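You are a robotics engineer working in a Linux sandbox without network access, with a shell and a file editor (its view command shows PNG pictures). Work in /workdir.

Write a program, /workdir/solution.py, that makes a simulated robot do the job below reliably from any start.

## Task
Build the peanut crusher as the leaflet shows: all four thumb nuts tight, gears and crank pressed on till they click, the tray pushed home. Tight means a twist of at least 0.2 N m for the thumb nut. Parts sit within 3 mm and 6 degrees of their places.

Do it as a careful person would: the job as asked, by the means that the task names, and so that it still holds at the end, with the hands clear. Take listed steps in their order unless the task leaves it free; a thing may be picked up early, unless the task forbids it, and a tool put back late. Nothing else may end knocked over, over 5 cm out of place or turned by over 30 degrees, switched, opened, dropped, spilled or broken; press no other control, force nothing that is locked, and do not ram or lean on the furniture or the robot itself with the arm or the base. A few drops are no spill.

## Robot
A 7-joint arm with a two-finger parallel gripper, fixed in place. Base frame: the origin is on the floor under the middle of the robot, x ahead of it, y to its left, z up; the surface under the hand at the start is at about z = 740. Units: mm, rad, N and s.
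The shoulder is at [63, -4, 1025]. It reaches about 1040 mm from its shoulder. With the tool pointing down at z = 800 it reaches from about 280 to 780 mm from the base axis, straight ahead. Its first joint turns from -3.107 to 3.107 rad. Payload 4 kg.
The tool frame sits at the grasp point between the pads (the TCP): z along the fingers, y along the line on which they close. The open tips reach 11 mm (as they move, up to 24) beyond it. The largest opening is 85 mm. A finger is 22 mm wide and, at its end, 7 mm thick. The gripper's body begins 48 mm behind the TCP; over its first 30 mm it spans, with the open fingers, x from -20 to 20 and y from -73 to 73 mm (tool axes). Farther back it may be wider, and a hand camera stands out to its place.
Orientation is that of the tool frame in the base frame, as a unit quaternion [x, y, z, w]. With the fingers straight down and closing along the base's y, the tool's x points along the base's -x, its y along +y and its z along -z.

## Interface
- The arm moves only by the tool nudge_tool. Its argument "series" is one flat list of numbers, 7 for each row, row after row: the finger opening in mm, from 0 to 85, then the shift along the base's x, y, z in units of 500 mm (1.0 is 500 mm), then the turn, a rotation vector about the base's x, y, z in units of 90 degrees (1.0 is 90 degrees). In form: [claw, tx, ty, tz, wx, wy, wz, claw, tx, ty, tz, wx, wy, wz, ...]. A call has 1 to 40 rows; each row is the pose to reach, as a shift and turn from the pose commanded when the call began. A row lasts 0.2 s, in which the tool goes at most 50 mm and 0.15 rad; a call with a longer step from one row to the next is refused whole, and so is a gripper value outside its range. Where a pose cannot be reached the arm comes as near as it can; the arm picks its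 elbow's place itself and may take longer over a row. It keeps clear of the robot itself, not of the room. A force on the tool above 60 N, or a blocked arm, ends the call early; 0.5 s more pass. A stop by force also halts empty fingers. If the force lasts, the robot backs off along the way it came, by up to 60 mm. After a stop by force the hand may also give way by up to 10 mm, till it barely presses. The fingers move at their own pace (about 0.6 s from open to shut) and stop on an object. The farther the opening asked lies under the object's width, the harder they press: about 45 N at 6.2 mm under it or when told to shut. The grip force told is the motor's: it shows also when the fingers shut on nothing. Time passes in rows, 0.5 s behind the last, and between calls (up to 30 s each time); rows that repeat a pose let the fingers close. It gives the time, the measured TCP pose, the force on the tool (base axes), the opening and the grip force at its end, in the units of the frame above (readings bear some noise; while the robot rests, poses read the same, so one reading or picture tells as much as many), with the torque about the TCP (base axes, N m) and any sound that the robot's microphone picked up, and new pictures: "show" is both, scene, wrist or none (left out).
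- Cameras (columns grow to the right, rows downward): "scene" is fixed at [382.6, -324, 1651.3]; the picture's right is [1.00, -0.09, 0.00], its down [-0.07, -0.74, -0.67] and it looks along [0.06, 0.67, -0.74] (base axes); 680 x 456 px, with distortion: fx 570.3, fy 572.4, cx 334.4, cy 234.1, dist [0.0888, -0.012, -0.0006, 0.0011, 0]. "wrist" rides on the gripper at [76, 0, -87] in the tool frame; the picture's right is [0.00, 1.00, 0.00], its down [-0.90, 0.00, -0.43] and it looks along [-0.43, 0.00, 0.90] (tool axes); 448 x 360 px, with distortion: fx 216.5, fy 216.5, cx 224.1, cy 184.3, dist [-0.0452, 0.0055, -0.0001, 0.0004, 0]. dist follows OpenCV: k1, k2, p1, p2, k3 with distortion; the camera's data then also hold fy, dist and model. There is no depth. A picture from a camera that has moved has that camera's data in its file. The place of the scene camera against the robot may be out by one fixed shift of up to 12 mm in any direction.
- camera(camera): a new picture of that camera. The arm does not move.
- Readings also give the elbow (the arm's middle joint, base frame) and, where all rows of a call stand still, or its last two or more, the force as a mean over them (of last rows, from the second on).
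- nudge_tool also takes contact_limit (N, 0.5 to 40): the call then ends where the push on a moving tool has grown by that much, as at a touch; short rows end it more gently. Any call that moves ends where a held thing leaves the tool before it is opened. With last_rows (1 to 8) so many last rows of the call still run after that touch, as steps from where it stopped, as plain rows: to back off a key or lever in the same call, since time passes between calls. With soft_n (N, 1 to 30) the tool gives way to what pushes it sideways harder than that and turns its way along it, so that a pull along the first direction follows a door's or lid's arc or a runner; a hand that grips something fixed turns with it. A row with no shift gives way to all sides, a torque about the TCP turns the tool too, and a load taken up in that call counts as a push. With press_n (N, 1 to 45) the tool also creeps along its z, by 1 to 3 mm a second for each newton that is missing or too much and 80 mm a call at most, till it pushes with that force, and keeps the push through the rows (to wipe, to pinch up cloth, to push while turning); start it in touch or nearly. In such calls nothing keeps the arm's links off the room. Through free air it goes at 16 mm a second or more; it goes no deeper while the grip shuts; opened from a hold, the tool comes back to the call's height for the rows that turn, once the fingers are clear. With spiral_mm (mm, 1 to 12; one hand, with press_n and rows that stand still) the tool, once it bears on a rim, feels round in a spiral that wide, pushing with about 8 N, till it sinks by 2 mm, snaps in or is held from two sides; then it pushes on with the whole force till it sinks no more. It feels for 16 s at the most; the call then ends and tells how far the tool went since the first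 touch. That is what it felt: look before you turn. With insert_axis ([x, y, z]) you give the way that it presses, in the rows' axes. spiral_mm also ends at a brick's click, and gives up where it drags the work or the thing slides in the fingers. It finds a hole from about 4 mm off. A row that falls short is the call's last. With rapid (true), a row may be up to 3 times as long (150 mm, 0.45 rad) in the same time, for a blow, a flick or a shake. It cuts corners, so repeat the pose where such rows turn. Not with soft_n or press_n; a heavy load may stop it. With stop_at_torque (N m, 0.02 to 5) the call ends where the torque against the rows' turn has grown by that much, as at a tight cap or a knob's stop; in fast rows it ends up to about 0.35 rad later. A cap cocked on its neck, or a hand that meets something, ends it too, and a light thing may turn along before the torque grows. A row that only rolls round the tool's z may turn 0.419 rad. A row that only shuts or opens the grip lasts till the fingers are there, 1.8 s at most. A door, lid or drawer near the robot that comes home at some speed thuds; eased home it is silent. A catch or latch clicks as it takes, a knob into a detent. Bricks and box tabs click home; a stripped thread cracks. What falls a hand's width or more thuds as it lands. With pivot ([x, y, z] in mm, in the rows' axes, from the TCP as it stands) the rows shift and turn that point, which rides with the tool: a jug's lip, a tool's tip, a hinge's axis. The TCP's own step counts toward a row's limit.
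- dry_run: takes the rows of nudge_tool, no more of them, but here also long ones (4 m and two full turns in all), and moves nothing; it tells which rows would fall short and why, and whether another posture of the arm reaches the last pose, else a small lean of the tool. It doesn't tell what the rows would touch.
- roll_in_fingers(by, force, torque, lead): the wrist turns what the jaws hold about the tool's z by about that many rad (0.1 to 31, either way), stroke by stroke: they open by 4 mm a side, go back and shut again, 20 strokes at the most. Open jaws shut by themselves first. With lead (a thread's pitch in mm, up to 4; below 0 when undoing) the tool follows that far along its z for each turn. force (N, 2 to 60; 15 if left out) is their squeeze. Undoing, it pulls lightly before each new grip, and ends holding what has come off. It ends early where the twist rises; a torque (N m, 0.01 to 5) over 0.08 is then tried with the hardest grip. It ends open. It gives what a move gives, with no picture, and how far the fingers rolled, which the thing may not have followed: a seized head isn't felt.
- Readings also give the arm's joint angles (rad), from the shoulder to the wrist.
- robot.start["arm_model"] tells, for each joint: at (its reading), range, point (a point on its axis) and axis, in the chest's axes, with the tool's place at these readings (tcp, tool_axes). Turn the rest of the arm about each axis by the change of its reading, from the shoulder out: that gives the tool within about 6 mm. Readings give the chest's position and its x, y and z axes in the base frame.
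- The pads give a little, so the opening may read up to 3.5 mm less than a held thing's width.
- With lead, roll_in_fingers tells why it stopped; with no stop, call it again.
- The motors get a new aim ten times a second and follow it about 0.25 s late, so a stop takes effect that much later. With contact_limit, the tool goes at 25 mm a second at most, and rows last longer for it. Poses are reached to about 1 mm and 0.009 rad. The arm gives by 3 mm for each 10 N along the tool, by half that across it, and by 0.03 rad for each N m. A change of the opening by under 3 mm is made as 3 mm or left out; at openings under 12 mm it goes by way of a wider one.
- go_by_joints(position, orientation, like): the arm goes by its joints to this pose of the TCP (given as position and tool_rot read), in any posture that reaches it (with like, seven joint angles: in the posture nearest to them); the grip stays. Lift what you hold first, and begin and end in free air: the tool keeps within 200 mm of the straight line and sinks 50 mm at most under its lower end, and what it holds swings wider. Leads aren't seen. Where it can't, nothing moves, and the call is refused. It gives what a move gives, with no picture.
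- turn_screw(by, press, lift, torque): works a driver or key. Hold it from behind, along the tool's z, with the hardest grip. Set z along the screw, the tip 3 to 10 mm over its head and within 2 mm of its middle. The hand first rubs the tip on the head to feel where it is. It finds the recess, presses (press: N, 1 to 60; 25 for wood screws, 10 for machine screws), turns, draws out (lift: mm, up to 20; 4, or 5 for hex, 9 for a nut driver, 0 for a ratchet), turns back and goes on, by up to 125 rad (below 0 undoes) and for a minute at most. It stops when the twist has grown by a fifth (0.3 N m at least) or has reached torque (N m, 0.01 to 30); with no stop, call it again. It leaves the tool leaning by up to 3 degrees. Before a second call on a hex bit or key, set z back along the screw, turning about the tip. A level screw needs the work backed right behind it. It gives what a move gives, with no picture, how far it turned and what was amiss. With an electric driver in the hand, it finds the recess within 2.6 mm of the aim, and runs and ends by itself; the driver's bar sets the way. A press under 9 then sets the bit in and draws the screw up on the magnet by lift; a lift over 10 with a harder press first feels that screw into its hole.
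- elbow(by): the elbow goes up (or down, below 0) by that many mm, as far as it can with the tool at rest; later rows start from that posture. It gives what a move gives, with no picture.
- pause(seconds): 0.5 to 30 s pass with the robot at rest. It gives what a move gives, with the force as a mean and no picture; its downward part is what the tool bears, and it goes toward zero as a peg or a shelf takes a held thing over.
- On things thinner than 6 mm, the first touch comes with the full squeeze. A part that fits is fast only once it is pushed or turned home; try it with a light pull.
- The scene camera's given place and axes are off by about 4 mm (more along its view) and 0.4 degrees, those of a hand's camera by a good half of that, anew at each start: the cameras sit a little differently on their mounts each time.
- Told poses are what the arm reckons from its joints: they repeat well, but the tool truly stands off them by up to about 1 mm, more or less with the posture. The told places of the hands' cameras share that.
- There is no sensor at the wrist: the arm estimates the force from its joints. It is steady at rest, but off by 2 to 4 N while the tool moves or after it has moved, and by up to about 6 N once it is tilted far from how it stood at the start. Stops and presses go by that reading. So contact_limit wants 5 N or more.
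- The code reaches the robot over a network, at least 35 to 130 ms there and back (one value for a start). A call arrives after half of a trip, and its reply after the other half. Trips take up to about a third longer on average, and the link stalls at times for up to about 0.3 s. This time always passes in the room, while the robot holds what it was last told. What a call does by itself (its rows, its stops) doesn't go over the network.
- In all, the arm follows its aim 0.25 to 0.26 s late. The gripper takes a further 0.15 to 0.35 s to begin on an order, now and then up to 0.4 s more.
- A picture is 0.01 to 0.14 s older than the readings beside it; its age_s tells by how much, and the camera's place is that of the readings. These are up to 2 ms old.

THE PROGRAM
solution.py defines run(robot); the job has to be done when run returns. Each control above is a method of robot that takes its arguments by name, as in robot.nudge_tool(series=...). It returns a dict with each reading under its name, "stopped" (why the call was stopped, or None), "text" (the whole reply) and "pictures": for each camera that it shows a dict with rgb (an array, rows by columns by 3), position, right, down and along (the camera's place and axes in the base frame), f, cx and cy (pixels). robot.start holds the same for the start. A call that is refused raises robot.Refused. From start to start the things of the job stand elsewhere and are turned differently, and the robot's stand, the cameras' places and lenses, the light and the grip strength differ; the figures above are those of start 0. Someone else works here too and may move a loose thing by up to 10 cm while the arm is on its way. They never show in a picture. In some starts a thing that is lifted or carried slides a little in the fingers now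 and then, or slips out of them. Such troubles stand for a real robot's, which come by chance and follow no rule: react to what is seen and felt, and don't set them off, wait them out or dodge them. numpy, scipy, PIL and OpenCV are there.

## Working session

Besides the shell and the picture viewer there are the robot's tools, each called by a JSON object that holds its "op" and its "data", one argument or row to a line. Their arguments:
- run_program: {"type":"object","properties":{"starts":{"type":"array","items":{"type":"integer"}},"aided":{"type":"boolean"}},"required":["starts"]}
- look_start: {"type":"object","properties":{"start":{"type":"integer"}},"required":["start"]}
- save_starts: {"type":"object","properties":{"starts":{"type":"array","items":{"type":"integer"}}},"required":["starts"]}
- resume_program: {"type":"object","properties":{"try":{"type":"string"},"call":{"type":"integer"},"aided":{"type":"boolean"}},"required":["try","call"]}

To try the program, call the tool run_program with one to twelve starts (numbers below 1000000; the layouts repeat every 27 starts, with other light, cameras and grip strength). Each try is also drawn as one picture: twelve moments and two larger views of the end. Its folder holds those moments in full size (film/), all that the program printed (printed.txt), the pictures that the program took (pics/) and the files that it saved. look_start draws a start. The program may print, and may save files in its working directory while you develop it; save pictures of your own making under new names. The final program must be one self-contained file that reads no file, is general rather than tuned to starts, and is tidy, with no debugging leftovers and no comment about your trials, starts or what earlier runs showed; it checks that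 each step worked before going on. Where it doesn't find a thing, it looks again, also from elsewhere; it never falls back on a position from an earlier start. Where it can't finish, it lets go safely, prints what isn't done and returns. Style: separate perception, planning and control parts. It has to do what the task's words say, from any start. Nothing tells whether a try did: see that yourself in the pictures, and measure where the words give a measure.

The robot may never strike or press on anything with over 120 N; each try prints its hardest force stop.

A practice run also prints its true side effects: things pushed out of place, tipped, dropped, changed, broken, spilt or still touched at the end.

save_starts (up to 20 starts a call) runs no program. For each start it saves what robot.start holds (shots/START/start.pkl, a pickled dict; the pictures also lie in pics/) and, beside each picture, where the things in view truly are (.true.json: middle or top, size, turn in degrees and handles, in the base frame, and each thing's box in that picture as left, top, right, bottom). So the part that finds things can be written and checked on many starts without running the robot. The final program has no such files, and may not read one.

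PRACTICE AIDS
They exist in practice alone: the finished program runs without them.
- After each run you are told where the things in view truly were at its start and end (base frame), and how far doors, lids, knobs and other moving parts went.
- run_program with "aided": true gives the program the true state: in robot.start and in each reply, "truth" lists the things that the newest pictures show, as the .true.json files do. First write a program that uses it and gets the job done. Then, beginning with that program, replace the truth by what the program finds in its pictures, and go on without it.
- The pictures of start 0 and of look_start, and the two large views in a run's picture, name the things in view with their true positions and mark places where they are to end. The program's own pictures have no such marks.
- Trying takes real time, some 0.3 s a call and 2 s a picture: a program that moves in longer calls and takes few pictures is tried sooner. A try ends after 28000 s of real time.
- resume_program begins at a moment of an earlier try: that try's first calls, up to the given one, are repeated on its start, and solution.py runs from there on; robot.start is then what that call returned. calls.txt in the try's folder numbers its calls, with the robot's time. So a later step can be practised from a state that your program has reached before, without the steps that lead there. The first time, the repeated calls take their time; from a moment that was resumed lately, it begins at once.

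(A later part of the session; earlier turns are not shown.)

```bash
cd /workdir; cat src/e_plan.py
```

```text
# ======================================================================================
# Planning
# ======================================================================================

SHOULDER = np.array([60.0, 0.0, 1025.0])
UPPER_ARM, FOREARM, HAND = 421.0, 314.0, 309.5
JOINT_RANGE = np.array([3.05, 2.2, 3.05, 2.53, 3.05, 2.04, 2.85])
SWIVELS = np.arange(-4, 5) * 15 * DEG
HOVER = 70.0     # how far back from its work the tool stops to look
DOWN = -30 * Z   # the last stretch when something is set down
SHUT = 2.0       # the opening of fingers that push


def hinge(axis, angles):
    return Rotation.from_rotvec(np.multiply.outer(angles, axis)).as_matrix()


def tool_pose(joints):
    upper = hinge(Z, joints[0]) @ hinge(Y, joints[1])
    fore = upper @ hinge(Z, -joints[2]) @ hinge(Y, joints[3])
    tool = fore @ hinge(Z, -joints[4]) @ hinge(Y, joints[5]) @ hinge(Z, np.pi - joints[6])
    return rigid(tool, SHOULDER + UPPER_ARM * upper[:, 2] + FOREARM * fore[:, 2] + HAND * tool[:, 2])


def wrist_reach(tool):
    return tool[:3, 3] - HAND * tool[:3, 2] - SHOULDER


def postures(tool):
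    """Joint angles that give the pose, for each swivel of the elbow and both ways of the wrist."""
    reach = wrist_reach(tool)
    length, ahead = norm(reach), unit(reach)
    along = (UPPER_ARM ** 2 - FOREARM ** 2 + length ** 2) / (2 * length)
    up = unit(Z - ahead * ahead[2])
    elbows = along * ahead + np.sqrt(max(UPPER_ARM ** 2 - along ** 2, 0)) * (
        np.outer(np.cos(SWIVELS), up) + np.outer(np.sin(SWIVELS), np.cross(ahead, up)))
    forward = np.sign(elbows[:, :2] @ reach[:2])
    q1, q2 = heading((elbows * forward[:, None]).T), forward * np.arccos(np.clip(elbows[:, 2] / UPPER_ARM, -1, 1))
    upper = hinge(Z, q1) @ hinge(Y, q2)
    fore = np.einsum('nji,nj->in', upper, unit(reach - elbows))
    q3, q4 = -heading(fore), np.arccos(np.clip(fore[2], -1, 1))
    wrist = (upper @ hinge(Z, -q3) @ hinge(Y, q4)).transpose(0, 2, 1) @ tool[:3, :3] * (-1, -1, 1)
    q5, q6, q7 = -heading(wrist[:, :, 2].T), np.arccos(np.clip(wrist[:, 2, 2], -1, 1)), heading(wrist[:, 2].T) + np.pi
    joints = np.column_stack([q1, q2, q3, q4, q5, q6, q7])
    return wrap(np.vstack([joints, joints * (1, 1, 1, 1, 1, -1, 1) + (0, 0, 0, 0, np.pi, 0, np.pi)]))


def nearest_posture(tool, like):
    joints = postures(tool)
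    beyond = np.maximum(abs(joints) - JOINT_RANGE - (0, 0, 0, 0, 0, 0, 0.2), 0).sum(axis=1)
    return joints[(norm(joints - like, axis=1) + 30 * beyond).argmin()]


def easiest_posture(tools, like, slack):
    """The postures, all of one sort, in which the arm best reaches these poses, and their cost."""
    reaches = [norm(wrist_reach(tool)) for tool in tools]
    if min(reaches) < 290 or max(reaches) > 735 - 60 * slack:
        return None, np.inf
    joints = np.array([postures(tool) for tool in tools])
    room = (JOINT_RANGE - abs(joints)).min(axis=(0, 2))
    cost = np.tile(SWIVELS, 2) ** 2 + 2 * np.maximum(0.5 - room, 0) + 0.1 * norm(joints[0] - like, axis=1)
    cost += 0.5 * (joints[0, :, 5] < 0) + max(max(reaches) - 700, 0) / 100
    cost[(room < slack) | (np.ptp(joints, axis=0).max(axis=1) > 1.2)] = np.inf
    return joints[:, cost.argmin()], cost.min()


def within_reach(tool):
    reach = wrist_reach(tool)
    return shift(unit(reach) * min(730 - norm(reach), 0)) @ tool


def above_table(tool, opening):
    hand, wrist = apply(tool, hand_shape(round(opening)).corners), apply(tool, WRIST.corners)
    return hand[:, 2].min() > TABLE + 1 and wrist[:, 2].min() > TABLE + 12


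def touched(tool, opening, things, margin):
    """The things that the hand, or the wrist behind it, would come too near to."""
    hits, local = set(), inv(tool)
    for shape, extra in ((hand_shape(round(opening)), 0), (WRIST, 5)):
        middle = apply(tool, shape.centre)
        for thing in things:
            room = margin + extra * (3 if thing.shape is LEAFLET else 1)
            if norm(thing.centre - middle) < shape.radius + thing.shape.radius + room:
                points = apply(local @ thing.pose, thing.shape.skin[0])
                points = points[shape.boxes(points, room)]
                if len(points) and shape.distance(points).min() < room:
                    hits.add(thing)
    return hits


@dataclass
class Stance:
    """A pose of the tool at its work. It comes or goes with a load from start, and empty from hover."""
    tool: np.ndarray
    hold: Hold
    start: np.ndarray
    hover: np.ndarray
    start_joints: np.ndarray
    hover_joints: np.ndarray
    cost: float
    opening: float = 0
    blockers: set = None


@dataclass
class Move:
    thing: Thing
    pick: Stance
    place: Stance

    @property
    def blockers(self):
        return self.pick.blockers | self.place.blockers

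    @property
    def cost(self):
        return self.pick.cost + self.place.cost


class Planner:
    """Finds poses for the hand among the things on the bench."""

    def __init__(self, things, fence, joints, slack=0.08):
        self.things, self.fence, self.joints, self.slack = things, fence, joints, slack

    def stance(self, options, way_in, shape=None, margin=2.5):
        """The best of the options (a part's pose, a hold, a cost); it may have loose things in its way."""
        stances = []
        for pose, hold, cost in options:
            tool = pose @ hold.tool
            start, hover = shift(-way_in) @ tool, tool @ shift(-HOVER * Z)
            if tool[2, 2] < 0.1 and self.in_room(tool, hold.width) and self.in_room(hover, hold.width):
                joints, effort = easiest_posture([tool, start, hover], self.joints, self.slack)
                if effort < np.inf:
                    stances.append(Stance(tool, hold, start, hover, joints[1], joints[2], cost + effort))
        best = None
        for stance in sorted(stances, key=lambda stance: stance.cost):
            if best and best.cost <= stance.cost:
                break
            if self.clears(stance, shape, margin) and not (best and best.cost <= stance.cost):
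                best = stance
        return best

    def in_room(self, tool, opening):
        corners = apply(tool, np.vstack([hand_shape(round(opening)).corners, WRIST.corners]))
        return above_table(tool, opening) and (self.fence is None or within(self.fence, corners).all())

    def clears(self, stance, shape, margin):
        """Chooses the stance's opening and notes its blockers; false if something fixed is in the way."""
        width = stance.hold.width
        part = [Thing(shape, stance.tool @ inv(stance.hold.tool))] if shape else []
        shut = set().union(*(touched(blend(stance.tool, stance.start, share), width, self.things, margin)
                             for share in (0, 0.5, 1)))
        choices = []
        for extra in (18, 12, 7) if shape else (0,):
            hits = set(shut)
            for back in (0, 15, 40, HOVER):
                if all(thing.loose for thing in hits):
                    tool = stance.tool @ shift(-back * Z)
                    hits |= touched(tool, width + extra, self.things, margin) | touched(tool, width + extra, part, 0.3)
            if all(thing.loose for thing in hits):
                choices.append((-10 * len(hits) - 0.3 * len(choices) - 0.03 * (18 - extra), (width + extra, hits)))
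            if not hits:
                break
        if choices:
            worth, (stance.opening, stance.blockers) = best_first(choices)[0]
            stance.cost -= worth
        return bool(choices)

    def without(self, thing):
        return Planner([other for other in self.things if other is not thing], self.fence, self.joints, self.slack)

    def pick(self, thing, holds, twins):
        options = [(thing.pose @ twin, hold, 0) for twin, hold in product(twins, holds)]
        return self.without(thing).stance(steep_first(options), DOWN, thing.shape)

    def place(self, kind, frame, seat, holds):
        options = [(frame @ seat @ roll @ twin, hold, 0)
                   for roll, twin, hold in product(kind.rolls or [SAME], kind.twins, holds)]
        return self.stance(steep_first(options), frame[:3, :3] @ kind.way_in, kind.shape, 0.7)

    def fitting(self, thing, frame, seat):
        """The best move that takes a part from where it lies to its seat, if there is one."""
        moves = []
        for rank, hold in enumerate(thing.kind.holds):
            pick = self.pick(thing, [hold], thing.kind.twins)
            place = pick and self.without(thing).place(thing.kind, frame, seat, [hold])
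            if place:
                moves.append((-pick.cost - place.cost - 0.2 * (rank // 2), Move(thing, pick, place)))
        return best_first(moves)[0][1] if moves else None

    def push(self, thing, frame):
        """The stance in which the fingertips, on both sides of the shaft, touch a part's outer face."""
        gap = 9 if thing.kind is CRANK else 15
        face = (thing.seat[0, 3] + (16 if thing.kind is CRANK else 6), *thing.seat[1:3, 3])
        hold = Hold(facing(-X, Y, (tip_reach(gap) + 3) * X), gap)
        return self.stance([(frame @ shift(face) @ spin, hold, 0) for spin in spins(X, 24)],
                           -14 * frame[:3, 0], margin=0.7)

    def viewpoint(self, point, distance, mount, side):
        """A stance in which the camera looks at the point, as nearly as it can from the given heading."""
        outward = unit((point - SHOULDER) * (1, 1, 0))
        hold = Hold(inv(mount @ shift(distance * Z)), 85)
        options = []
        for lean, spin in product((0, 15, 30, 45), spins(Z, 12)):
            camera = turn(np.cross(outward, Z) * lean * DEG) @ spin @ turn(X * np.pi) @ rigid(mount[:3, :3])
            options.append((shift(point) @ camera, hold, lean / 20 + 2 * abs(wrap(heading(spin[:, 0]) - side))))
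        return self.stance(options, DOWN, margin=20)


def steep_first(options):
    """Adds a cost for the tool's lean."""
    return [(pose, hold, cost + 2 * np.arccos(np.clip(-(pose @ hold.tool)[2, 2], -1, 1))) for pose, hold, cost in options]


class Ground:
    """The heights of things over a grid of cells."""
    CELL = 5.0

    def __init__(self, centre, points):
        self.corner, self.heights = centre[:2] - 900, np.full((360, 360), TABLE)
        np.maximum.at(self.heights, self.cells(points), points[:, 2])

    def cells(self, points):
        cells = np.clip(((points[..., :2] - self.corner) / self.CELL).astype(int), 0, 359)
        return cells[..., 0], cells[..., 1]


def route(bench, start, joints, goal, goal_joints, opening, load, margin, floor):
    """Poses and postures from start to goal, raised just enough to clear the floor and all things by the margin."""
    first = nearest_posture(start, joints)
    steps = np.linspace(first, goal_joints, int(abs(goal_joints - first).max() / 0.025) + 2)
    poses = [start] + [tool_pose(step) for step in steps[1:-1]] + [goal]
    ground = Ground(bench.centre, np.vstack([bench.centre] + [thing.skin for thing in bench.things]))
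    heights = maximum_filter(np.maximum(ground.heights, floor), 2 * int(np.ceil(min(margin, 25) / ground.CELL)) + 1)
    body = np.vstack([hand_shape(round(opening)).skin[0], WRIST.skin[0]] + [thing.skin for thing in load])
    needs = []
    for pose in poses:
        points = apply(pose, body)
        needs.append(max((heights[ground.cells(points)] - points[:, 2]).max() + margin, 0))
    apart = abs(np.subtract.outer(range(len(poses)), range(len(poses))))
    needs = (np.array(needs) - 14 * np.maximum(apart - 1, 0)).max(axis=1)
    lifts = np.minimum(np.maximum.accumulate(needs), np.maximum.accumulate(needs[::-1])[::-1])
    return [within_reach(shift(lift * Z) @ pose) for lift, pose in zip(lifts, poses)], steps, lifts


def is_gentle(joints, goal_joints):
    """Whether the arm gets from one posture to about the other by just leading the tool."""
    bends = joints[5], goal_joints[5]
    return abs(goal_joints - joints)[[2, 4]].max() < 1.0 and min(bends) > 0.3


def hops(steps, lifts):
    """The few stops of a route between which the joints can turn evenly."""
    stops = [0]
    while stops[-1] < len(steps) - 1:
        at = stops[-1]
        stops.append(max(to for to in range(at + 1, len(steps))
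                         if (np.linspace(lifts[at], lifts[to], to - at + 1) > lifts[at:to + 1] - 8).all()
                         and abs(steps[to] - steps[at])[:6].max() < 1.1))
    return stops


def ways_up(thing):
    """Where a part's ups point as it lies, and the number of the one that points most nearly up."""
    kind = thing.kind
    ups = np.array([[(thing.pose @ twin)[:3, :3] @ up for twin in kind.twins] for up in kind.ups])
    return ups, ups[..., 2].max(axis=1).argmax()


def levelled(thing):
    """The turn of a part when it lies at rest, most nearly as it lies now."""
    ups, rank = ways_up(thing)
    return align(ups[rank, ups[rank, :, 2].argmax()], Z) @ rigid(thing.pose[:3, :3])


def tippings(thing):
    """The turns that would lay a part a better way up; there are none if it can be fitted as it lies."""
    ups, rank = ways_up(thing)
    better = np.unique(ups[:rank * (rank >= thing.kind.good_ups)].reshape(-1, 3).round(4), axis=0)
    return [align(up, Z) @ rigid(thing.pose[:3, :3]) for up in better if up[2] > -0.1]


def loose_picks(thing, turned):
    """Options for lifting a part so that it can be set down turned so; a hand that leans reaches farther."""
    downs = -np.array([thing.pose[2, :3], turned[2, :3]])
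    lowest, tips = (thing.shape.corners @ downs.T).max(axis=0), downs[0] @ downs[1] < 0.8
    options, unfinished = [], bool(tippings(Thing(thing.shape, turned, thing.kind)))
    for pinch in thing.kind.pinches:
        slant = abs(downs @ pinch.axis).max()
        if slant < (0.15 if tips else 0.35):
            off_centre = abs((pinch.centre - thing.shape.centre) @ np.cross(pinch.axis, downs[0]))
            cost = off_centre / 40 + 4 * slant + (10 - pinch.depth) / 4 + 3 * unfinished
            depths = np.minimum(pinch.depth, lowest - downs @ pinch.centre - 2)
            options += [(thing.pose, hold, cost + 2 * np.arccos(np.clip(downs @ hold.tool[:3, 2], -1, 1)).max())
                        for hold in pinch.holds(downs, depths, range(-50, 51, 5 if tips else 10))
                        if above_table(resting(thing.shape, turned, (0, 0)) @ hold.tool, hold.width)]
    return options


def free_places(bench, thing, turned, keep_out):
    """Poses in which the thing, turned so and about z, lies clear of all others, the best first."""
    taken = np.vstack([other.skin for other in bench.others(thing)] + [keep_out])
    ground = Ground(bench.centre, taken + 5 * Z)
    room = distance_transform_edt(ground.heights == TABLE) * ground.CELL
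    spots = bench.centre + grid(600, 20)
    radii = norm((spots - SHOULDER)[:, :2], axis=1)
    spots, places = spots[(radii > 340) & (radii < 640)], []
    for spin in spins(Z, 12):
        pose = resting(thing.shape, spin @ turned, (0, 0))
        skin = apply(pose, thing.shape.skin[0])
        feet = spots[:, None] + skin[::1 + len(skin) // 80] * (1, 1, 0)
        gaps = np.where(within(bench.top, feet).all(axis=1), room[ground.cells(feet)].min(axis=1), 0)
        costs = norm((spots - thing.centre)[:, :2], axis=1) / 150 + np.maximum(45 - gaps, 0) / 12
        costs += norm(turn_between(turned, pose)) / 3
        places += [(-costs[k], shift(spots[k] * (1, 1, 0)) @ pose) for k in np.flatnonzero(gaps > 14)]
    return best_first(places)


def plan_shift(bench, planner, thing, keep_out):
    """A move to a free place from which the part can be taken on; one that lies the wrong way up is tipped."""
    kind, planner = thing.kind, planner.without(thing)
    seat = min(kind.seats, key=lambda seat: bench.at_seat(kind, seat) is not None)
    holds = [hold for hold in kind.holds if planner.place(kind, level(bench.frame.pose), seat, [hold])] or kind.holds

    def goes_on(part):
        options = [option for turned in tippings(part) for option in loose_picks(part, turned)]
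        pick = planner.stance(options, DOWN, kind.shape) if options else planner.pick(part, holds, kind.twins)
        return pick and not pick.blockers

    def good_place(hold, turned):
        places = free_places(bench, thing, turned, keep_out)
        for chosen in (places[:30], places[30:2000:40]):
            options = [(pose, hold, -worth) for worth, pose in chosen]
            while (place := planner.stance(options, DOWN, kind.shape)) and not place.blockers:
                pose = place.tool @ inv(hold.tool)
                if goes_on(Thing(kind.shape, pose, kind)):
                    return place
                options = [option for option in options if not near(option[0], pose, 30, 0.6)]
        return None

    for turns in (tippings(thing), [levelled(thing)]):
        options = {option[1]: (option, turned) for turned in turns for option in loose_picks(thing, turned)}
        for _ in range(12):
            pick = planner.stance([option for option, _ in options.values()], DOWN, kind.shape)
            if not pick:
                break
            if place := good_place(pick.hold, options.pop(pick.hold)[1]):
                return Move(thing, pick, place)
    return None


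def plan_nudge(bench, planner, thing):
    """A stance of the shut fingers behind a part; on the way to its start they push it toward open ground."""
    planner, own = planner.without(thing), thing.skin - thing.centre
    low, high = own[:, 2].min(), own[:, 2].max()
    points = np.vstack([other.skin for other in planner.things]) - thing.centre
    loose = np.concatenate([np.full(len(other.skin), other.loose) for other in planner.things])
    raised = (points[:, 2] > low + 3) & (points[:, 2] < low + 130)
    strokes = []
    for spin, length in product(spins(Z, 24), (25, 50, 90, 140)):
        (ahead, aside, up), size = (points[raised] @ spin[:3, :3]).T, abs(own @ spin[:3, :3]).max(axis=0)
        in_way = (ahead > 0) & (ahead < length + size[0]) & (abs(aside) < size[1] - 3) & (up < high)
        gap = np.hypot(ahead - length, aside).min() - thing.shape.radius
        outside = not within(bench.top, thing.centre + length * spin[:3, 0])
        if loose[raised][in_way].all():
            strokes.append((-length / 100 - max(35 - gap, 0) / 8 - 4 * in_way.any() - 6 * outside, (spin, length)))
    outward, stances = unit((thing.centre - SHOULDER) * (1, 1, 0)), []
    for worth, (spin, length) in best_first(strokes)[:40]:
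        options = []
        for lean, roll in product((0, 30 * DEG), spins(Z, 4)):
            tool = turn(np.cross(outward, Z) * lean) @ spin @ roll @ turn(X * np.pi) @ shift(-tip_reach(SHUT) * Z)
            height = low + np.clip(0.3 * (high - low), 3.5, 8) + 11 * np.sin(lean)
            tools = (shift(thing.centre + height * Z - back * spin[:3, 0]) @ tool for back in range(10, 130, 3))
            tool = next((tool for tool in tools if not any(
                touched(tool @ shift(-back * Z), SHUT, [thing], 2) for back in (0, 20))), None)
            options += [] if tool is None else [(SAME, Hold(tool, SHUT), 3 * lean + abs(roll[1, 1]) / -2 - worth)]
        stances.append(planner.stance(options, -(length + 3) * spin[:3, 0], margin=1.5))
    return min(filter(None, stances), key=lambda stance: stance.cost, default=None)


def workable(planner, frame):
    """Whether every step can be done with the frame in this pose."""
    crusher = [Thing(FRAME.shape, frame, FRAME)] + [Thing(kind.shape, frame @ seat, kind, seat)
                                                   for kind in STEPS for seat in kind.seats]
    for kind in (BLUE, WHITE, SILVER, TRAY, CRANK, NUT, HOPPER, BLOCK, BLACK, BAR):
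        for k, thing in enumerate(crusher):
            if thing.kind is kind:
                before = Planner(planner.things + crusher[:k], planner.fence, planner.joints, planner.slack)
                if not before.place(kind, frame, thing.seat, kind.holds):
                    return False
                if kind in PRESSED and not before.push(thing, frame):
                    return False
    return True


def frame_path(start, goal):
    return [blend(start, goal, share) for share in np.linspace(0, 1, 9)]


def patch(x, y):
    return np.array([(a, b, 0) for a in np.arange(*x, 8.0) for b in np.arange(*y, 8.0)])


def swept(start, goal):
    """Points on the ground that the frame covers on its way."""
    return np.vstack([apply(pose, patch((-88, 89), (-80, 81))) for pose in frame_path(start, goal)])


def lanes(frame):
    """Points on the ground that the hand passes low over, on its way to the gears."""
    return apply(frame, patch((85, 460), (-72, 73)))


def round_about(thing):
    """Points on the ground that the hand needs to take a thing."""
    return thing.centre + grid(thing.shape.radius + 30, 8)


def first_of(things):
    """The thing nearest to the robot."""
    return min(things, key=lambda thing: norm(thing.centre - SHOULDER))


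def plan_arrangement(bench, joints, slack):
    """The drag that brings the frame to where all steps can be done; its place is None if it stands so."""
    frame, others = bench.frame, bench.others(bench.frame)
    fixed = [thing for thing in others if not thing.loose]
    if workable(Planner(fixed, bench.fence, joints, slack), level(frame.pose)):
        return Move(frame, None, None)
    planner = Planner(fixed, bench.fence, joints, slack=0.18)
    feet = [thing.skin[::1 + len(thing.skin) // 250] for thing in others]
    feet = [points[points[:, 2] < TABLE + 135] for points in feet]
    firsts, feet = np.cumsum([0] + [len(points) for points in feet[:-1]]), np.vstack(feet)

    def gaps(pose):
        local = abs(apply(inv(pose), feet)[:, :2]) - (85, 75)
        return np.minimum.reduceat(local.max(axis=1), firsts)

    @lru_cache(None)
    def reachable(radius, yaw):
        return workable(Planner([], None, joints, planner.slack),
                        shift((SHOULDER[0] + radius, 0, TABLE)) @ turn(Z * yaw * DEG))

    stays = np.array([not thing.loose or thing.kind in ROLLERS for thing in others])
    needed = np.minimum(gaps(frame.pose) - 1, 9)
    options = []
    for radius, swing, yaw in product(range(380, 661, 20), range(-30, 31, 3), range(0, 360, 10)):
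        about = turn(Z * (heading(frame.centre - SHOULDER) + swing * DEG), SHOULDER)
        pose = about @ shift((SHOULDER[0] + radius, 0, TABLE)) @ turn(Z * yaw * DEG)
        way, angle = norm(pose[:3, 3] - frame.pose[:3, 3]), np.arccos(np.clip(pose[:3, 0] @ frame.pose[:3, 0], -1, 1))
        if way < 240 and within(bench.top, apply(pose, 0.85 * FRAME.shape.corners[:4])).all():
            hit = np.min([gaps(step) for step in frame_path(frame.pose, pose)[1:]], axis=0) < needed
            if not (hit & stays).any():
                cramped = np.maximum(30 - gaps(pose), 0)[~hit].sum()
                options.append((-way - 100 * angle - 200 * hit.sum() - 3 * cramped, (radius, yaw, pose, hit)))
    grips = [hold for pinch in FRAME.pinches for hold in pinch.holds(-Z, 22)]
    for _, (radius, yaw, pose, hit) in best_first(options):
        if reachable(radius, yaw) and workable(planner, pose):
            drags, twist = [], turn_between(frame.pose, pose)[2]
            for hold in grips:
                pick, place = (planner.stance([(end, hold, 0)], DOWN, frame.shape) for end in (frame.pose, pose))
                if pick and place and abs(place.hover_joints[6] - pick.hover_joints[6] - twist) < 1.5:
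                    pick.blockers = {thing for thing, is_hit in zip(others, hit) if is_hit}
                    drags.append((-pick.cost - place.cost, Move(frame, pick, place)))
            if drags:
                return best_first(drags)[0][1]
    return None


def survey_pose(azimuth, reach, mount):
    """The tool's pose in which the camera overlooks the table in one direction from the robot."""
    camera = facing((0.21, 0, -1), -Y, (reach, 0, 1150))
    return shift(SHOULDER * (1, 1, 0)) @ turn(Z * azimuth) @ camera @ inv(mount)
```

```bash
cd /workdir; cat src/f_arm.py src/g_build.py
```

```text
# ======================================================================================
# Control
# ======================================================================================

SQUEEZE = 7.0        # how far under a part's width the fingers are sent
NUT_TORQUE = 0.3
THREAD_PITCH = 1.1
THREAD_TURN = 38.0   # how far a nut turns from the stud's end to the bar
TRIES = 10


class Setback(Exception):
    """Something went wrong that another try may mend."""


class Impasse(Exception):
    """The job can't go on."""


class Arm:
    """The robot's controls, in terms of poses of the tool."""

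    def __init__(self, robot):
        self.robot, self.lens, self.opening, self.clicks = robot, Lens(), 85.0, 0
        self.note(robot.start)
        self.mount = inv(self.tool) @ camera_pose(robot.start['pictures']['wrist'])

    def note(self, reply, aim=None):
        """Takes the readings; self.aim is the pose that the robot counts the next rows from."""
        self.tool = rigid(Rotation.from_quat(reply['tool_rot']).as_matrix(), reply['position'])
        self.joints, self.width = np.array(reply['joint angles']), reply['gripper_width']
        self.stopped = reply.get('stopped') or ''
        self.listen(reply)
        arrived = aim is not None and not self.stopped and near(self.tool, aim, 1.5, 0.02)
        self.aim = blend(aim, self.tool, 0.2) if arrived else self.tool

    def listen(self, reply):
        self.clicks += any(sound in str(reply.get('heard')) for sound in ('snap', 'click'))

    def look(self):
        reply = self.robot.camera(camera='wrist')
        self.listen(reply)
        return View(reply['pictures']['wrist'], self.tool, self.width, self.lens)

    def rows(self, poses, **options):
        series = [float(value) for pose in poses for value in
                  (self.opening, *(pose - self.aim)[:3, 3] / 500, *turn_between(self.aim, pose) / (np.pi / 2))]
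        self.note(self.robot.nudge_tool(series=series, **options), poses[-1])

    def move(self, *corners, step=30.0, **options):
        """Moves through the poses at an even pace, until it is there or is stopped."""
        corners = [self.aim, *corners]
        lengths = [max(norm((b - a)[:3, 3]) / step, norm(turn_between(a, b)) / 0.12, 1e-6)
                   for a, b in zip(corners, corners[1:])]
        marks = np.cumsum([0] + lengths)
        places = np.interp(np.linspace(0, marks[-1], int(marks[-1]) + 2)[1:], marks, range(len(marks)))
        poses = [blend(corners[int(at)], corners[int(np.ceil(at))], at % 1) for at in places]
        for part in np.array_split(poses, 1 + len(poses) // 24):
            self.rows([*part, part[-1]], **options)
            if self.stopped or not near(self.tool, part[-1], 15, 0.1):
                break

    def haul(self, pose):
        """Moves against a load, which keeps the tool off its aim."""
        self.move(pose, step=12)
        if not self.stopped and near(self.tool, pose, 15, 0.1):
            self.aim = pose

    def swing(self, pose, joints):
        """Goes to the pose by the joints; tells whether the robot would."""
        try:
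            self.note(self.robot.go_by_joints(position=pose[:3, 3].tolist(), like=joints.tolist(),
                                              orientation=Rotation.from_matrix(pose[:3, :3]).as_quat().tolist()), pose)
        except self.robot.Refused:
            return False
        return True

    def grip(self, opening):
        self.opening = float(np.clip(opening, 0, 85))
        self.rows([self.aim] * 4)

    def feel_in(self, way, force):
        """Feels for a hole in a spiral and pushes in."""
        self.rows([self.aim] * 3, press_n=force, spiral_mm=4, insert_axis=unit(way).tolist())

    def screw(self, angle):
        """Turns a nut by up to an angle; tells how far, and whether it came tight."""
        reply = self.robot.roll_in_fingers(by=angle, lead=float(np.sign(angle)) * THREAD_PITCH, torque=NUT_TORQUE)
        self.note(reply)
        self.opening = self.width
        return abs(reply['fingers rolled']), 'torque' in self.stopped


class Builder:
    """Carries out the leaflet's steps, and keeps the bench up to date with what it sees and does."""

    def __init__(self, robot):
        self.arm = Arm(robot)
        scene = camera_pose(robot.start['pictures']['scene'])
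        self.bench = Bench(scene[:3, 3] + scene[:3, 2] * (TABLE - scene[2, 3]) / scene[2, 2])
        self.held = None       # the part in the hand, in the tool's axes
        self.source = None     # the stance in which it was picked up
        self.last_seen = {}    # for each kind, where a part of it went missing
        self.done = []

    @property
    def planner(self):
        return Planner(self.bench.things, self.bench.fence, self.arm.joints)

    # ---- Moving about

    def check_load(self):
        if self.held and (self.arm.width < 0.5 * self.source.hold.width or 'left the tool' in self.arm.stopped):
            self.last_seen[self.held.kind], self.held = self.arm.tool[:3, 3], None
            raise Setback('a part slipped out of the fingers')

    def go(self, *poses, **options):
        self.arm.move(*poses, **options)
        self.check_load()
        if not near(self.arm.tool, poses[-1], 8, 0.06):
            raise Setback('the arm did not get through')

    def travel(self, goal, joints, opening=None):
        """Goes to a pose and posture over everything in between."""
        arm, load = self.arm, [self.held] if self.held else []
        if opening and not load and abs(opening - arm.opening) > 2:
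            arm.grip(opening)
        if near(arm.tool, goal, 25, 0.3) and abs(joints - arm.joints).max() < 0.6:
            return self.go(goal)
        by_rows = load and is_gentle(arm.joints, joints)
        floor = TABLE + 205 * (FRAME in self.last_seen)
        poses, steps, lifts = route(self.bench, arm.tool, arm.joints, goal, joints, arm.opening, load,
                                    18 if by_rows else 40, floor)
        if lifts[0] > 3:
            self.go(poses[0])
        if by_rows:
            self.go(*poses[1:])
        else:
            stops = hops(steps, lifts)
            for at, to in zip(stops, stops[1:]):
                if not arm.swing(poses[to], steps[to]):
                    self.go(*poses[at + 1:to + 1])
                self.check_load()
                if arm.stopped:
                    raise Setback('the arm was stopped on its way')
        if not near(arm.tool, goal, 3, 0.02):
            self.go(goal)

    def back_off(self, distance=HOVER):
        self.arm.move(within_reach(self.arm.tool @ shift(-distance * Z)), step=20)

    # ---- Looking

    def look_from(self, pose):
        joints = easiest_posture([pose], self.arm.joints, 0.05)[0]
        self.travel(pose, nearest_posture(pose, self.arm.joints) if joints is None else joints[0], 85)
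        return self.arm.look()

    def look_at(self, point, distance, sides):
        """Views of a point, each with the camera's heading turned by one of the sides."""
        views = []
        for side in sides:
            stance = self.planner.viewpoint(point, distance, self.arm.mount, heading(point - SHOULDER) + side)
            if stance:
                self.travel(stance.tool, stance.start_joints, 85)
                views.append(self.arm.look())
        return views

    def look_round(self, offsets=(32, 14, -4, -22, -40, -56), reach=450):
        azimuths = heading(self.bench.centre - SHOULDER) + np.array(offsets) * DEG
        if heading(self.arm.tool[:3, 3] - SHOULDER) < azimuths.mean():
            azimuths = azimuths[::-1]
        return [self.look_from(survey_pose(azimuth, reach, self.arm.mount)) for azimuth in azimuths]

    def look_again(self):
        """Further views of the whole table, from other places each time."""
        for reach, offsets in ((560, (23, 5, -13, -31, -48)), (360, (36, 18, 0, -18, -36, -54)),
                               (520, (30, 15, 0, -15, -30, -45, -58))):
            yield self.look_round(offsets, reach)

    def survey(self):
        """Finds the frame, calibrates the camera on it, and finds all parts."""
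        bench, views, more = self.bench, self.look_round(), self.look_again()

        def look_more(what):
            found = next(more, None)
            if not found:
                raise Impasse(f"can't find {what}")
            views.extend(found)

        learn_grey(views, bench.centre)
        bench.things = []
        while not (frames := find_parts(views, bench, FRAME, 1)):
            look_more('the frame')
        bench.frame, bench.things = frames[0], frames
        bench.things = frames + find_leaflet(views, bench)
        over = shift((*bench.frame.centre[:2], TABLE + 180)) @ turn(Z * heading(bench.frame.centre - SHOULDER))
        if not learn_mount([self.look_from(over @ turn(Z * side) @ turn(X * np.pi))
                            for side in (2.3, 0.8, -0.8, -2.3)], bench.frame):
            self.arm.lens.mount = SAME
            raise Setback('the views of the frame do not agree')
        bench.things = [bench.frame]
        while not take_stock(views, bench):
            look_more('all parts')
        bench.mark_out()

    def search(self, kind):
        """Looks for a part that has gone missing: first near where it was, then everywhere."""
        bench, spot = self.bench, np.array([*self.last_seen[kind][:2], TABLE])
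        self.arm.move(within_reach(shift(max(TABLE + 170 - self.arm.tool[2, 3], 0) * Z) @ self.arm.tool))
        rounds = chain(map(lambda sides: self.look_at(spot, 330, sides), ((1.5, -1.5), (0, 2.7))),
                       self.look_again())
        views, checked = [], []
        for more in rounds:
            views += more
            for part in find_parts(views, bench, kind, 3, spot):
                if sum(norm(part.centre - other) < 20 for other in checked) < 2:
                    checked.append(part.centre)
                    close = self.look_at(part.centre, 130 + 1.5 * kind.shape.radius, (1.2, -1.2))
                    close = close if len(close) > 1 else close + views
                    quality, part.pose = locate_fallen(close, bench, kind, part.centre)
                    if quality > SURE and has_bore(close, part):
                        return self.regain(part, close)
        raise Impasse(f"can't find a {kind.name}")

    def regain(self, part, views):
        """Puts a part that was missing back on the bench; it may have moved what lies next to it."""
        bench = self.bench
        bench.things.append(part)
        del self.last_seen[part.kind]
        for thing in bench.others(part):
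            if thing.loose and norm(thing.centre - part.centre) < thing.shape.radius + part.shape.radius + 15:
                pose = sight(views[:2], thing, bench.others(thing))
                thing.pose = thing.pose if pose is None else pose

    def lose(self, thing, why):
        self.bench.things.remove(thing)
        self.last_seen[thing.kind] = thing.centre
        raise Setback(f'the {thing.kind.name} {why}')

    def follow_frame(self, view):
        """Brings the frame's pose up to date from a view."""
        screens = [Thing(self.held.shape, view.hand.pose @ self.held.pose)] if self.held else []
        pose = track_frame(view, self.bench, screens)
        if pose is None:
            self.last_seen[FRAME] = self.bench.frame.centre
            raise Setback('the frame is not where it was')
        self.bench.place_frame(pose)

    def search_frame(self):
        bench, views = self.bench, []
        self.back_off()
        for more in chain([self.look_at(bench.frame.centre, 330, (1.5, -1.5))], self.look_again()):
            views += more
            quality, pose = locate(views, bench.crusher, bench.frame.centre, 120, [])
            if quality > LIKELY:
                bench.place_frame(pose)
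                del self.last_seen[FRAME]
                return
        raise Impasse("can't find the frame")

    # ---- Handling parts

    def approach(self, thing, plan):
        """Hovers over a thing, sees where it lies, and returns the move as planned from there."""
        move = plan()
        for _ in range(4):
            if not move or move.blockers:
                raise Setback(f'the {thing.kind.name} is out of reach')
            self.travel(move.pick.hover, move.pick.hover_joints, move.pick.opening)
            pose = sight([self.arm.look()], thing, self.bench.others(thing))
            if pose is None:
                self.lose(thing, 'is not where it was')
            thing.pose, before = pose, thing.centre
            move = plan()
            if move and not move.blockers and norm(thing.centre - before) < 12 \
                    and near(self.arm.tool, move.pick.hover, 20, 0.3):
                return move
        raise Setback(f"can't settle on a way to take the {thing.kind.name}")

    def close_on(self, thing, stance):
        """Brings the open fingers round a thing and shuts them; tells whether they have it."""
        arm, width = self.arm, stance.hold.width
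        if abs(stance.opening - arm.opening) > 2:
            arm.grip(stance.opening)
        arm.move(stance.hover, stance.tool @ shift(-30 * Z))
        arm.move(stance.tool, step=8, contact_limit=10)
        if near(arm.tool, stance.tool, 2.5, 0.03):
            arm.grip(width - SQUEEZE)
            if -2.5 < arm.width - width < 2:
                return True
            arm.grip(stance.opening)
        self.back_off()
        return False

    def take(self, thing, plan):
        """Picks a part up; returns the move that it was picked up for."""
        arm, move = self.arm, self.approach(thing, plan)
        if not self.close_on(thing, move.pick):
            self.lose(thing, 'was missed')
        grip = inv(move.pick.hold.tool)
        aside = (inv(arm.tool) @ move.pick.tool)[:3, 3] * (1, 0, 1)
        self.held, self.source = Thing(thing.shape, shift(aside) @ grip, thing.kind), move.pick
        self.bench.things.remove(thing)
        self.go(move.pick.start, step=15)
        return move

    def follow_grip(self, view):
        """Brings the part's pose in the hand up to date from a view; tells whether the view shows it."""
        pose = track_grip(view, self.held)
        if pose is not None:
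            self.held.pose = pose
        return pose is not None

    def release(self, stance, seat=None):
        """Lets go of the part and draws the hand back."""
        part = Thing(self.held.shape, self.arm.tool @ self.held.pose, self.held.kind)
        if seat is not None:
            part.seat = nearest_seat(part, self.bench.frame.pose, seat)
        self.held = None
        self.arm.grip(stance.opening)
        self.bench.things.append(part)
        self.back_off()
        return part

    def put_down(self, stance):
        """Lays the part on the table where the stance would put it."""
        pose = stance.tool @ inv(stance.hold.tool)
        self.travel(stance.start, stance.start_joints)
        self.follow_grip(self.arm.look())
        goal = pose @ inv(self.held.pose)
        self.arm.move(shift(-DOWN) @ goal, shift(-4 * Z) @ goal, step=5, contact_limit=6)
        self.check_load()
        part = self.release(stance)
        part.pose = resting(part.shape, pose, part.centre, apply(pose, part.shape.corners)[:, 2].min())

    def set_aside(self, thing, keep_out=np.zeros((0, 3)), waiting=()):
        """Moves a part to a free place where it is easy to take, or first what is in its way."""
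        bench = self.bench

        def plan():
            return plan_shift(bench, self.planner, thing, np.vstack([keep_out, lanes(bench.frame.pose)]))

        move = plan()
        if not move or move.blockers & set(waiting):
            self.nudge(thing)
        elif move.blockers:
            self.set_aside(first_of(move.blockers), np.vstack([keep_out, round_about(thing)]), (*waiting, thing))
        else:
            self.put_down(self.take(thing, plan).place)

    def nudge(self, thing):
        """Pushes a part that the fingers can't get round toward open ground."""
        arm, stance = self.arm, plan_nudge(self.bench, self.planner, thing)
        if not stance:
            raise Impasse(f"can't get hold of a {thing.kind.name}")
        self.travel(stance.hover, stance.hover_joints, SHUT)
        arm.move(stance.tool, step=8, contact_limit=6)
        before = arm.tool
        arm.move(shift((stance.start - stance.tool)[:3, 3] + 0.5 * Z) @ before, step=6, contact_limit=10)
        thing.pose = shift((arm.tool - before)[:3, 3]) @ thing.pose
        self.back_off()
        self.lose(thing, 'had to be pushed clear')

    # ---- The leaflet's steps

    def arrange(self):
        """Slides the frame to where the hand can get at all its sides."""
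        arm, bench, slack = self.arm, self.bench, 0.14
        for _ in range(12):
            move = plan_arrangement(bench, arm.joints, slack)
            if not move:
                raise Impasse('there is no room to work on the frame')
            if not move.pick:
                return
            goal = move.place.tool @ inv(move.place.hold.tool)
            if move.blockers:
                self.set_aside(first_of(move.blockers), np.vstack([swept(bench.frame.pose, goal), lanes(goal)]))
                continue
            self.drag(move, goal)
            slack = 0.1
        raise Setback('the frame is not in place')

    def drag(self, move, goal):
        """Slides the frame by a wall. The wall twists the pads apart, so the hand leads by what their width tells."""
        arm, frame, hold = self.arm, self.bench.frame, move.pick.hold
        self.travel(move.pick.hover, move.pick.hover_joints, move.pick.opening)
        self.follow_frame(arm.look())
        tool = level(frame.pose) @ hold.tool
        if not self.close_on(frame, replace(move.pick, tool=tool, hover=tool @ shift(-HOVER * Z))):
            self.last_seen[FRAME] = frame.centre
            raise Setback('the frame was missed')
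        lag = 0
        for pose in frame_path(level(frame.pose), goal)[1:] + [goal] * 2:
            tool = shift(6 * Z) @ pose @ hold.tool
            arm.haul(turn(Z * lag, tool[:3, 3]) @ tool)
            lag = np.sign(turn_between(arm.tool, arm.aim)[2]) * np.clip((arm.width - hold.width) / 25, 0, 0.45)
        arm.haul(shift(-5 * Z) @ arm.aim)
        arm.grip(move.place.opening + 6)
        self.bench.place_frame(level(turn(-Z * lag, arm.tool[:3, 3]) @ arm.tool @ inv(hold.tool)))
        self.back_off()
        self.follow_frame(arm.look())

    def fit(self, kind, seat):
        """Brings a part to its seat, unless one is there, checks it and presses it on if it needs that."""
        if not self.bench.at_seat(kind, seat):
            stance, clicks = self.fetch(kind, seat), self.arm.clicks
            self.insert(stance, seat)
            self.bench.at_seat(kind, seat).clicked = self.arm.clicks > clicks
        part = self.bench.at_seat(kind, seat)
        self.confirm(part)
        if kind in PRESSED and not part.clicked:
            self.press(part)

    def fetch(self, kind, seat):
        """Picks up a part for a seat, after clearing the way; returns the stance at the seat."""
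        bench = self.bench

        def plan(thing):
            return self.planner.fitting(thing, level(bench.frame.pose), seat)

        for _ in range(8):
            loose = [thing for thing in bench.of_kind(kind) if thing.loose]
            move = min(filter(None, map(plan, loose)), key=lambda move: move.cost, default=None)
            if move and not move.blockers:
                return self.take(move.thing, lambda: plan(move.thing)).place
            if move:
                self.set_aside(first_of(move.blockers), round_about(move.thing))
            elif self.planner.place(kind, level(bench.frame.pose), seat, kind.holds):
                self.set_aside(first_of(loose))
            else:
                self.arrange()
        raise Setback(f"can't get at a {kind.name}")

    def aim(self, stance, spot):
        """Looks at frame and part; returns the stance that puts the part, as it is held, at a spot in the frame."""
        view, kind, frame = self.arm.look(), self.held.kind, self.bench.frame
        if not self.follow_grip(view):
            raise Setback(f'the {kind.name} does not show in the fingers')
        self.follow_frame(view)
        hold = Hold(inv(self.held.pose), stance.hold.width)
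        if near(self.held.pose, inv(stance.hold.tool), 3.5, 0.09):
            return replace(stance, tool=frame.pose @ spot @ hold.tool)
        stance = self.planner.stance([(frame.pose @ spot, hold, 0)], frame.pose[:3, :3] @ kind.way_in, kind.shape, 0.3)
        if kind is NUT or not stance or stance.blockers:
            raise Setback(f'the {kind.name} has slid in the fingers')
        return stance

    def insert(self, stance, seat):
        arm, frame, kind = self.arm, self.bench.frame, self.held.kind
        spot = inv(level(frame.pose)) @ stance.tool @ inv(stance.hold.tool)
        self.travel(stance.start, stance.start_joints)
        stance = self.aim(stance, spot)
        goal = stance.tool
        way = unit(frame.pose[:3, :3] @ kind.way_in)

        def short():
            self.check_load()
            return (goal - arm.tool)[:3, 3] @ way

        for aside in np.outer((0, 3, -3, 6, -6) if kind is TRAY else (0,), frame.pose[:3, 0]):
            arm.move(shift(aside - (kind.depth + 4) * way) @ goal, step=15)
            arm.move(shift(aside / 2 + 3 * way) @ goal, step=4, contact_limit=6 if kind is NUT else 8)
            if short() < kind.depth - 15:
                break
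        if kind is NUT and short() < kind.depth + 4:
            return self.tighten(stance, seat)
        leeway = min(0.4 * kind.depth, 4.5)
        if short() > leeway:
            arm.feel_in(way, 11)
        if short() > leeway:
            self.go(shift(-(kind.depth + 12 - short()) * way) @ arm.tool, step=10)
            raise Setback(f'the {kind.name} does not go in')
        self.release(stance, seat)

    def confirm(self, part):
        """Checks that a part shows at its seat, from where the hand is or else from above."""
        for side in (None, 1.2, -1.2):
            for view in [self.arm.look()] if side is None else self.look_at(part.centre, 200, [side]):
                if view.shows(part.centre[None])[0]:
                    self.follow_frame(view)
                    seat = seat_in_view(view, part, self.bench.frame.pose, self.bench.others(part))
                    if seat is not None:
                        part.seat, part.pose = seat, self.bench.frame.pose @ seat
                        return
        self.lose(part, 'is not at its seat')

    def tighten(self, stance, seat):
        """Turns the nut down its stud; one that binds too early is backed off and started again."""
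        turned = 0
        for _ in range(10):
            angle, tight = self.arm.screw(31)
            turned += angle
            if tight and turned < 0.75 * THREAD_TURN:
                self.arm.screw(-min(turned + 0.1, 6.0))
                turned, tight = max(turned - 6, 0), False
            if tight or turned > 2 * THREAD_TURN or angle == 0:
                break
        nut = self.release(stance, seat)
        if not tight:
            self.lose(nut, 'did not take on its stud')

    def press(self, part):
        """Pushes a gear or the crank on with the fingertips, more briskly each time, till it clicks."""
        arm, frame = self.arm, self.bench.frame
        for stroke in (14, 20, 27, 35, 45):
            stance = self.planner.push(part, level(frame.pose))
            if not stance:
                raise Impasse(f"can't press the {part.kind.name} on")
            spot = inv(level(frame.pose)) @ stance.tool
            self.travel(stance.hover, stance.hover_joints, stance.opening)
            self.follow_frame(arm.look())
            inward, clicks = -frame.pose[:3, 0], arm.clicks
            arm.move(shift(-8 * inward) @ frame.pose @ spot)
            arm.move(shift(10 * inward) @ frame.pose @ spot, step=4, contact_limit=6)
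            touch = arm.tool
            back = shift(-14 * inward) @ touch
            arm.move(back)
            arm.rows([shift(stroke * inward) @ touch, back, back], rapid=stroke > 30)
            self.back_off(HOVER - 14)
            self.follow_frame(arm.look())
            part.clicked = arm.clicks > clicks
            if part.clicked:
                break

    def persist(self, step, *arguments):
        """Tries a step till it works, each time after putting things in order."""
        for _ in range(TRIES):
            try:
                if self.held:
                    self.put_down(self.source)
                for kind in list(self.last_seen):
                    self.search_frame() if kind is FRAME else self.search(kind)
                return step(*arguments)
            except Setback as setback:
                print(f'Trying again: {setback}.')
        raise Impasse('a step failed again and again')

    def build(self):
        self.persist(self.survey)
        self.persist(self.arrange)
        for kind in STEPS:
            for seat in kind.seats:
                self.persist(self.fit, kind, seat)
            if kind not in PRESSED or self.bench.of_kind(kind)[0].clicked:
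                self.done.append(kind)

    def retire(self):
        """Puts down what the hand holds and takes it clear of the work."""
        try:
            if self.held:
                self.put_down(self.source)
        except Setback:
            self.arm.grip(self.arm.width + 15)
        self.arm.move(within_reach(shift(max(TABLE + 280 - self.arm.tool[2, 3], 0) * Z) @ self.arm.tool))


def run(robot):
    builder = Builder(robot)
    try:
        builder.build()
    except (Impasse, robot.Refused) as reason:
        print(f'Stopped: {reason}.')
    builder.retire()
    left = ', '.join(kind.name for kind in STEPS if kind not in builder.done)
    print(f'Not done: {left}.' if left else 'The peanut crusher is built.')
```

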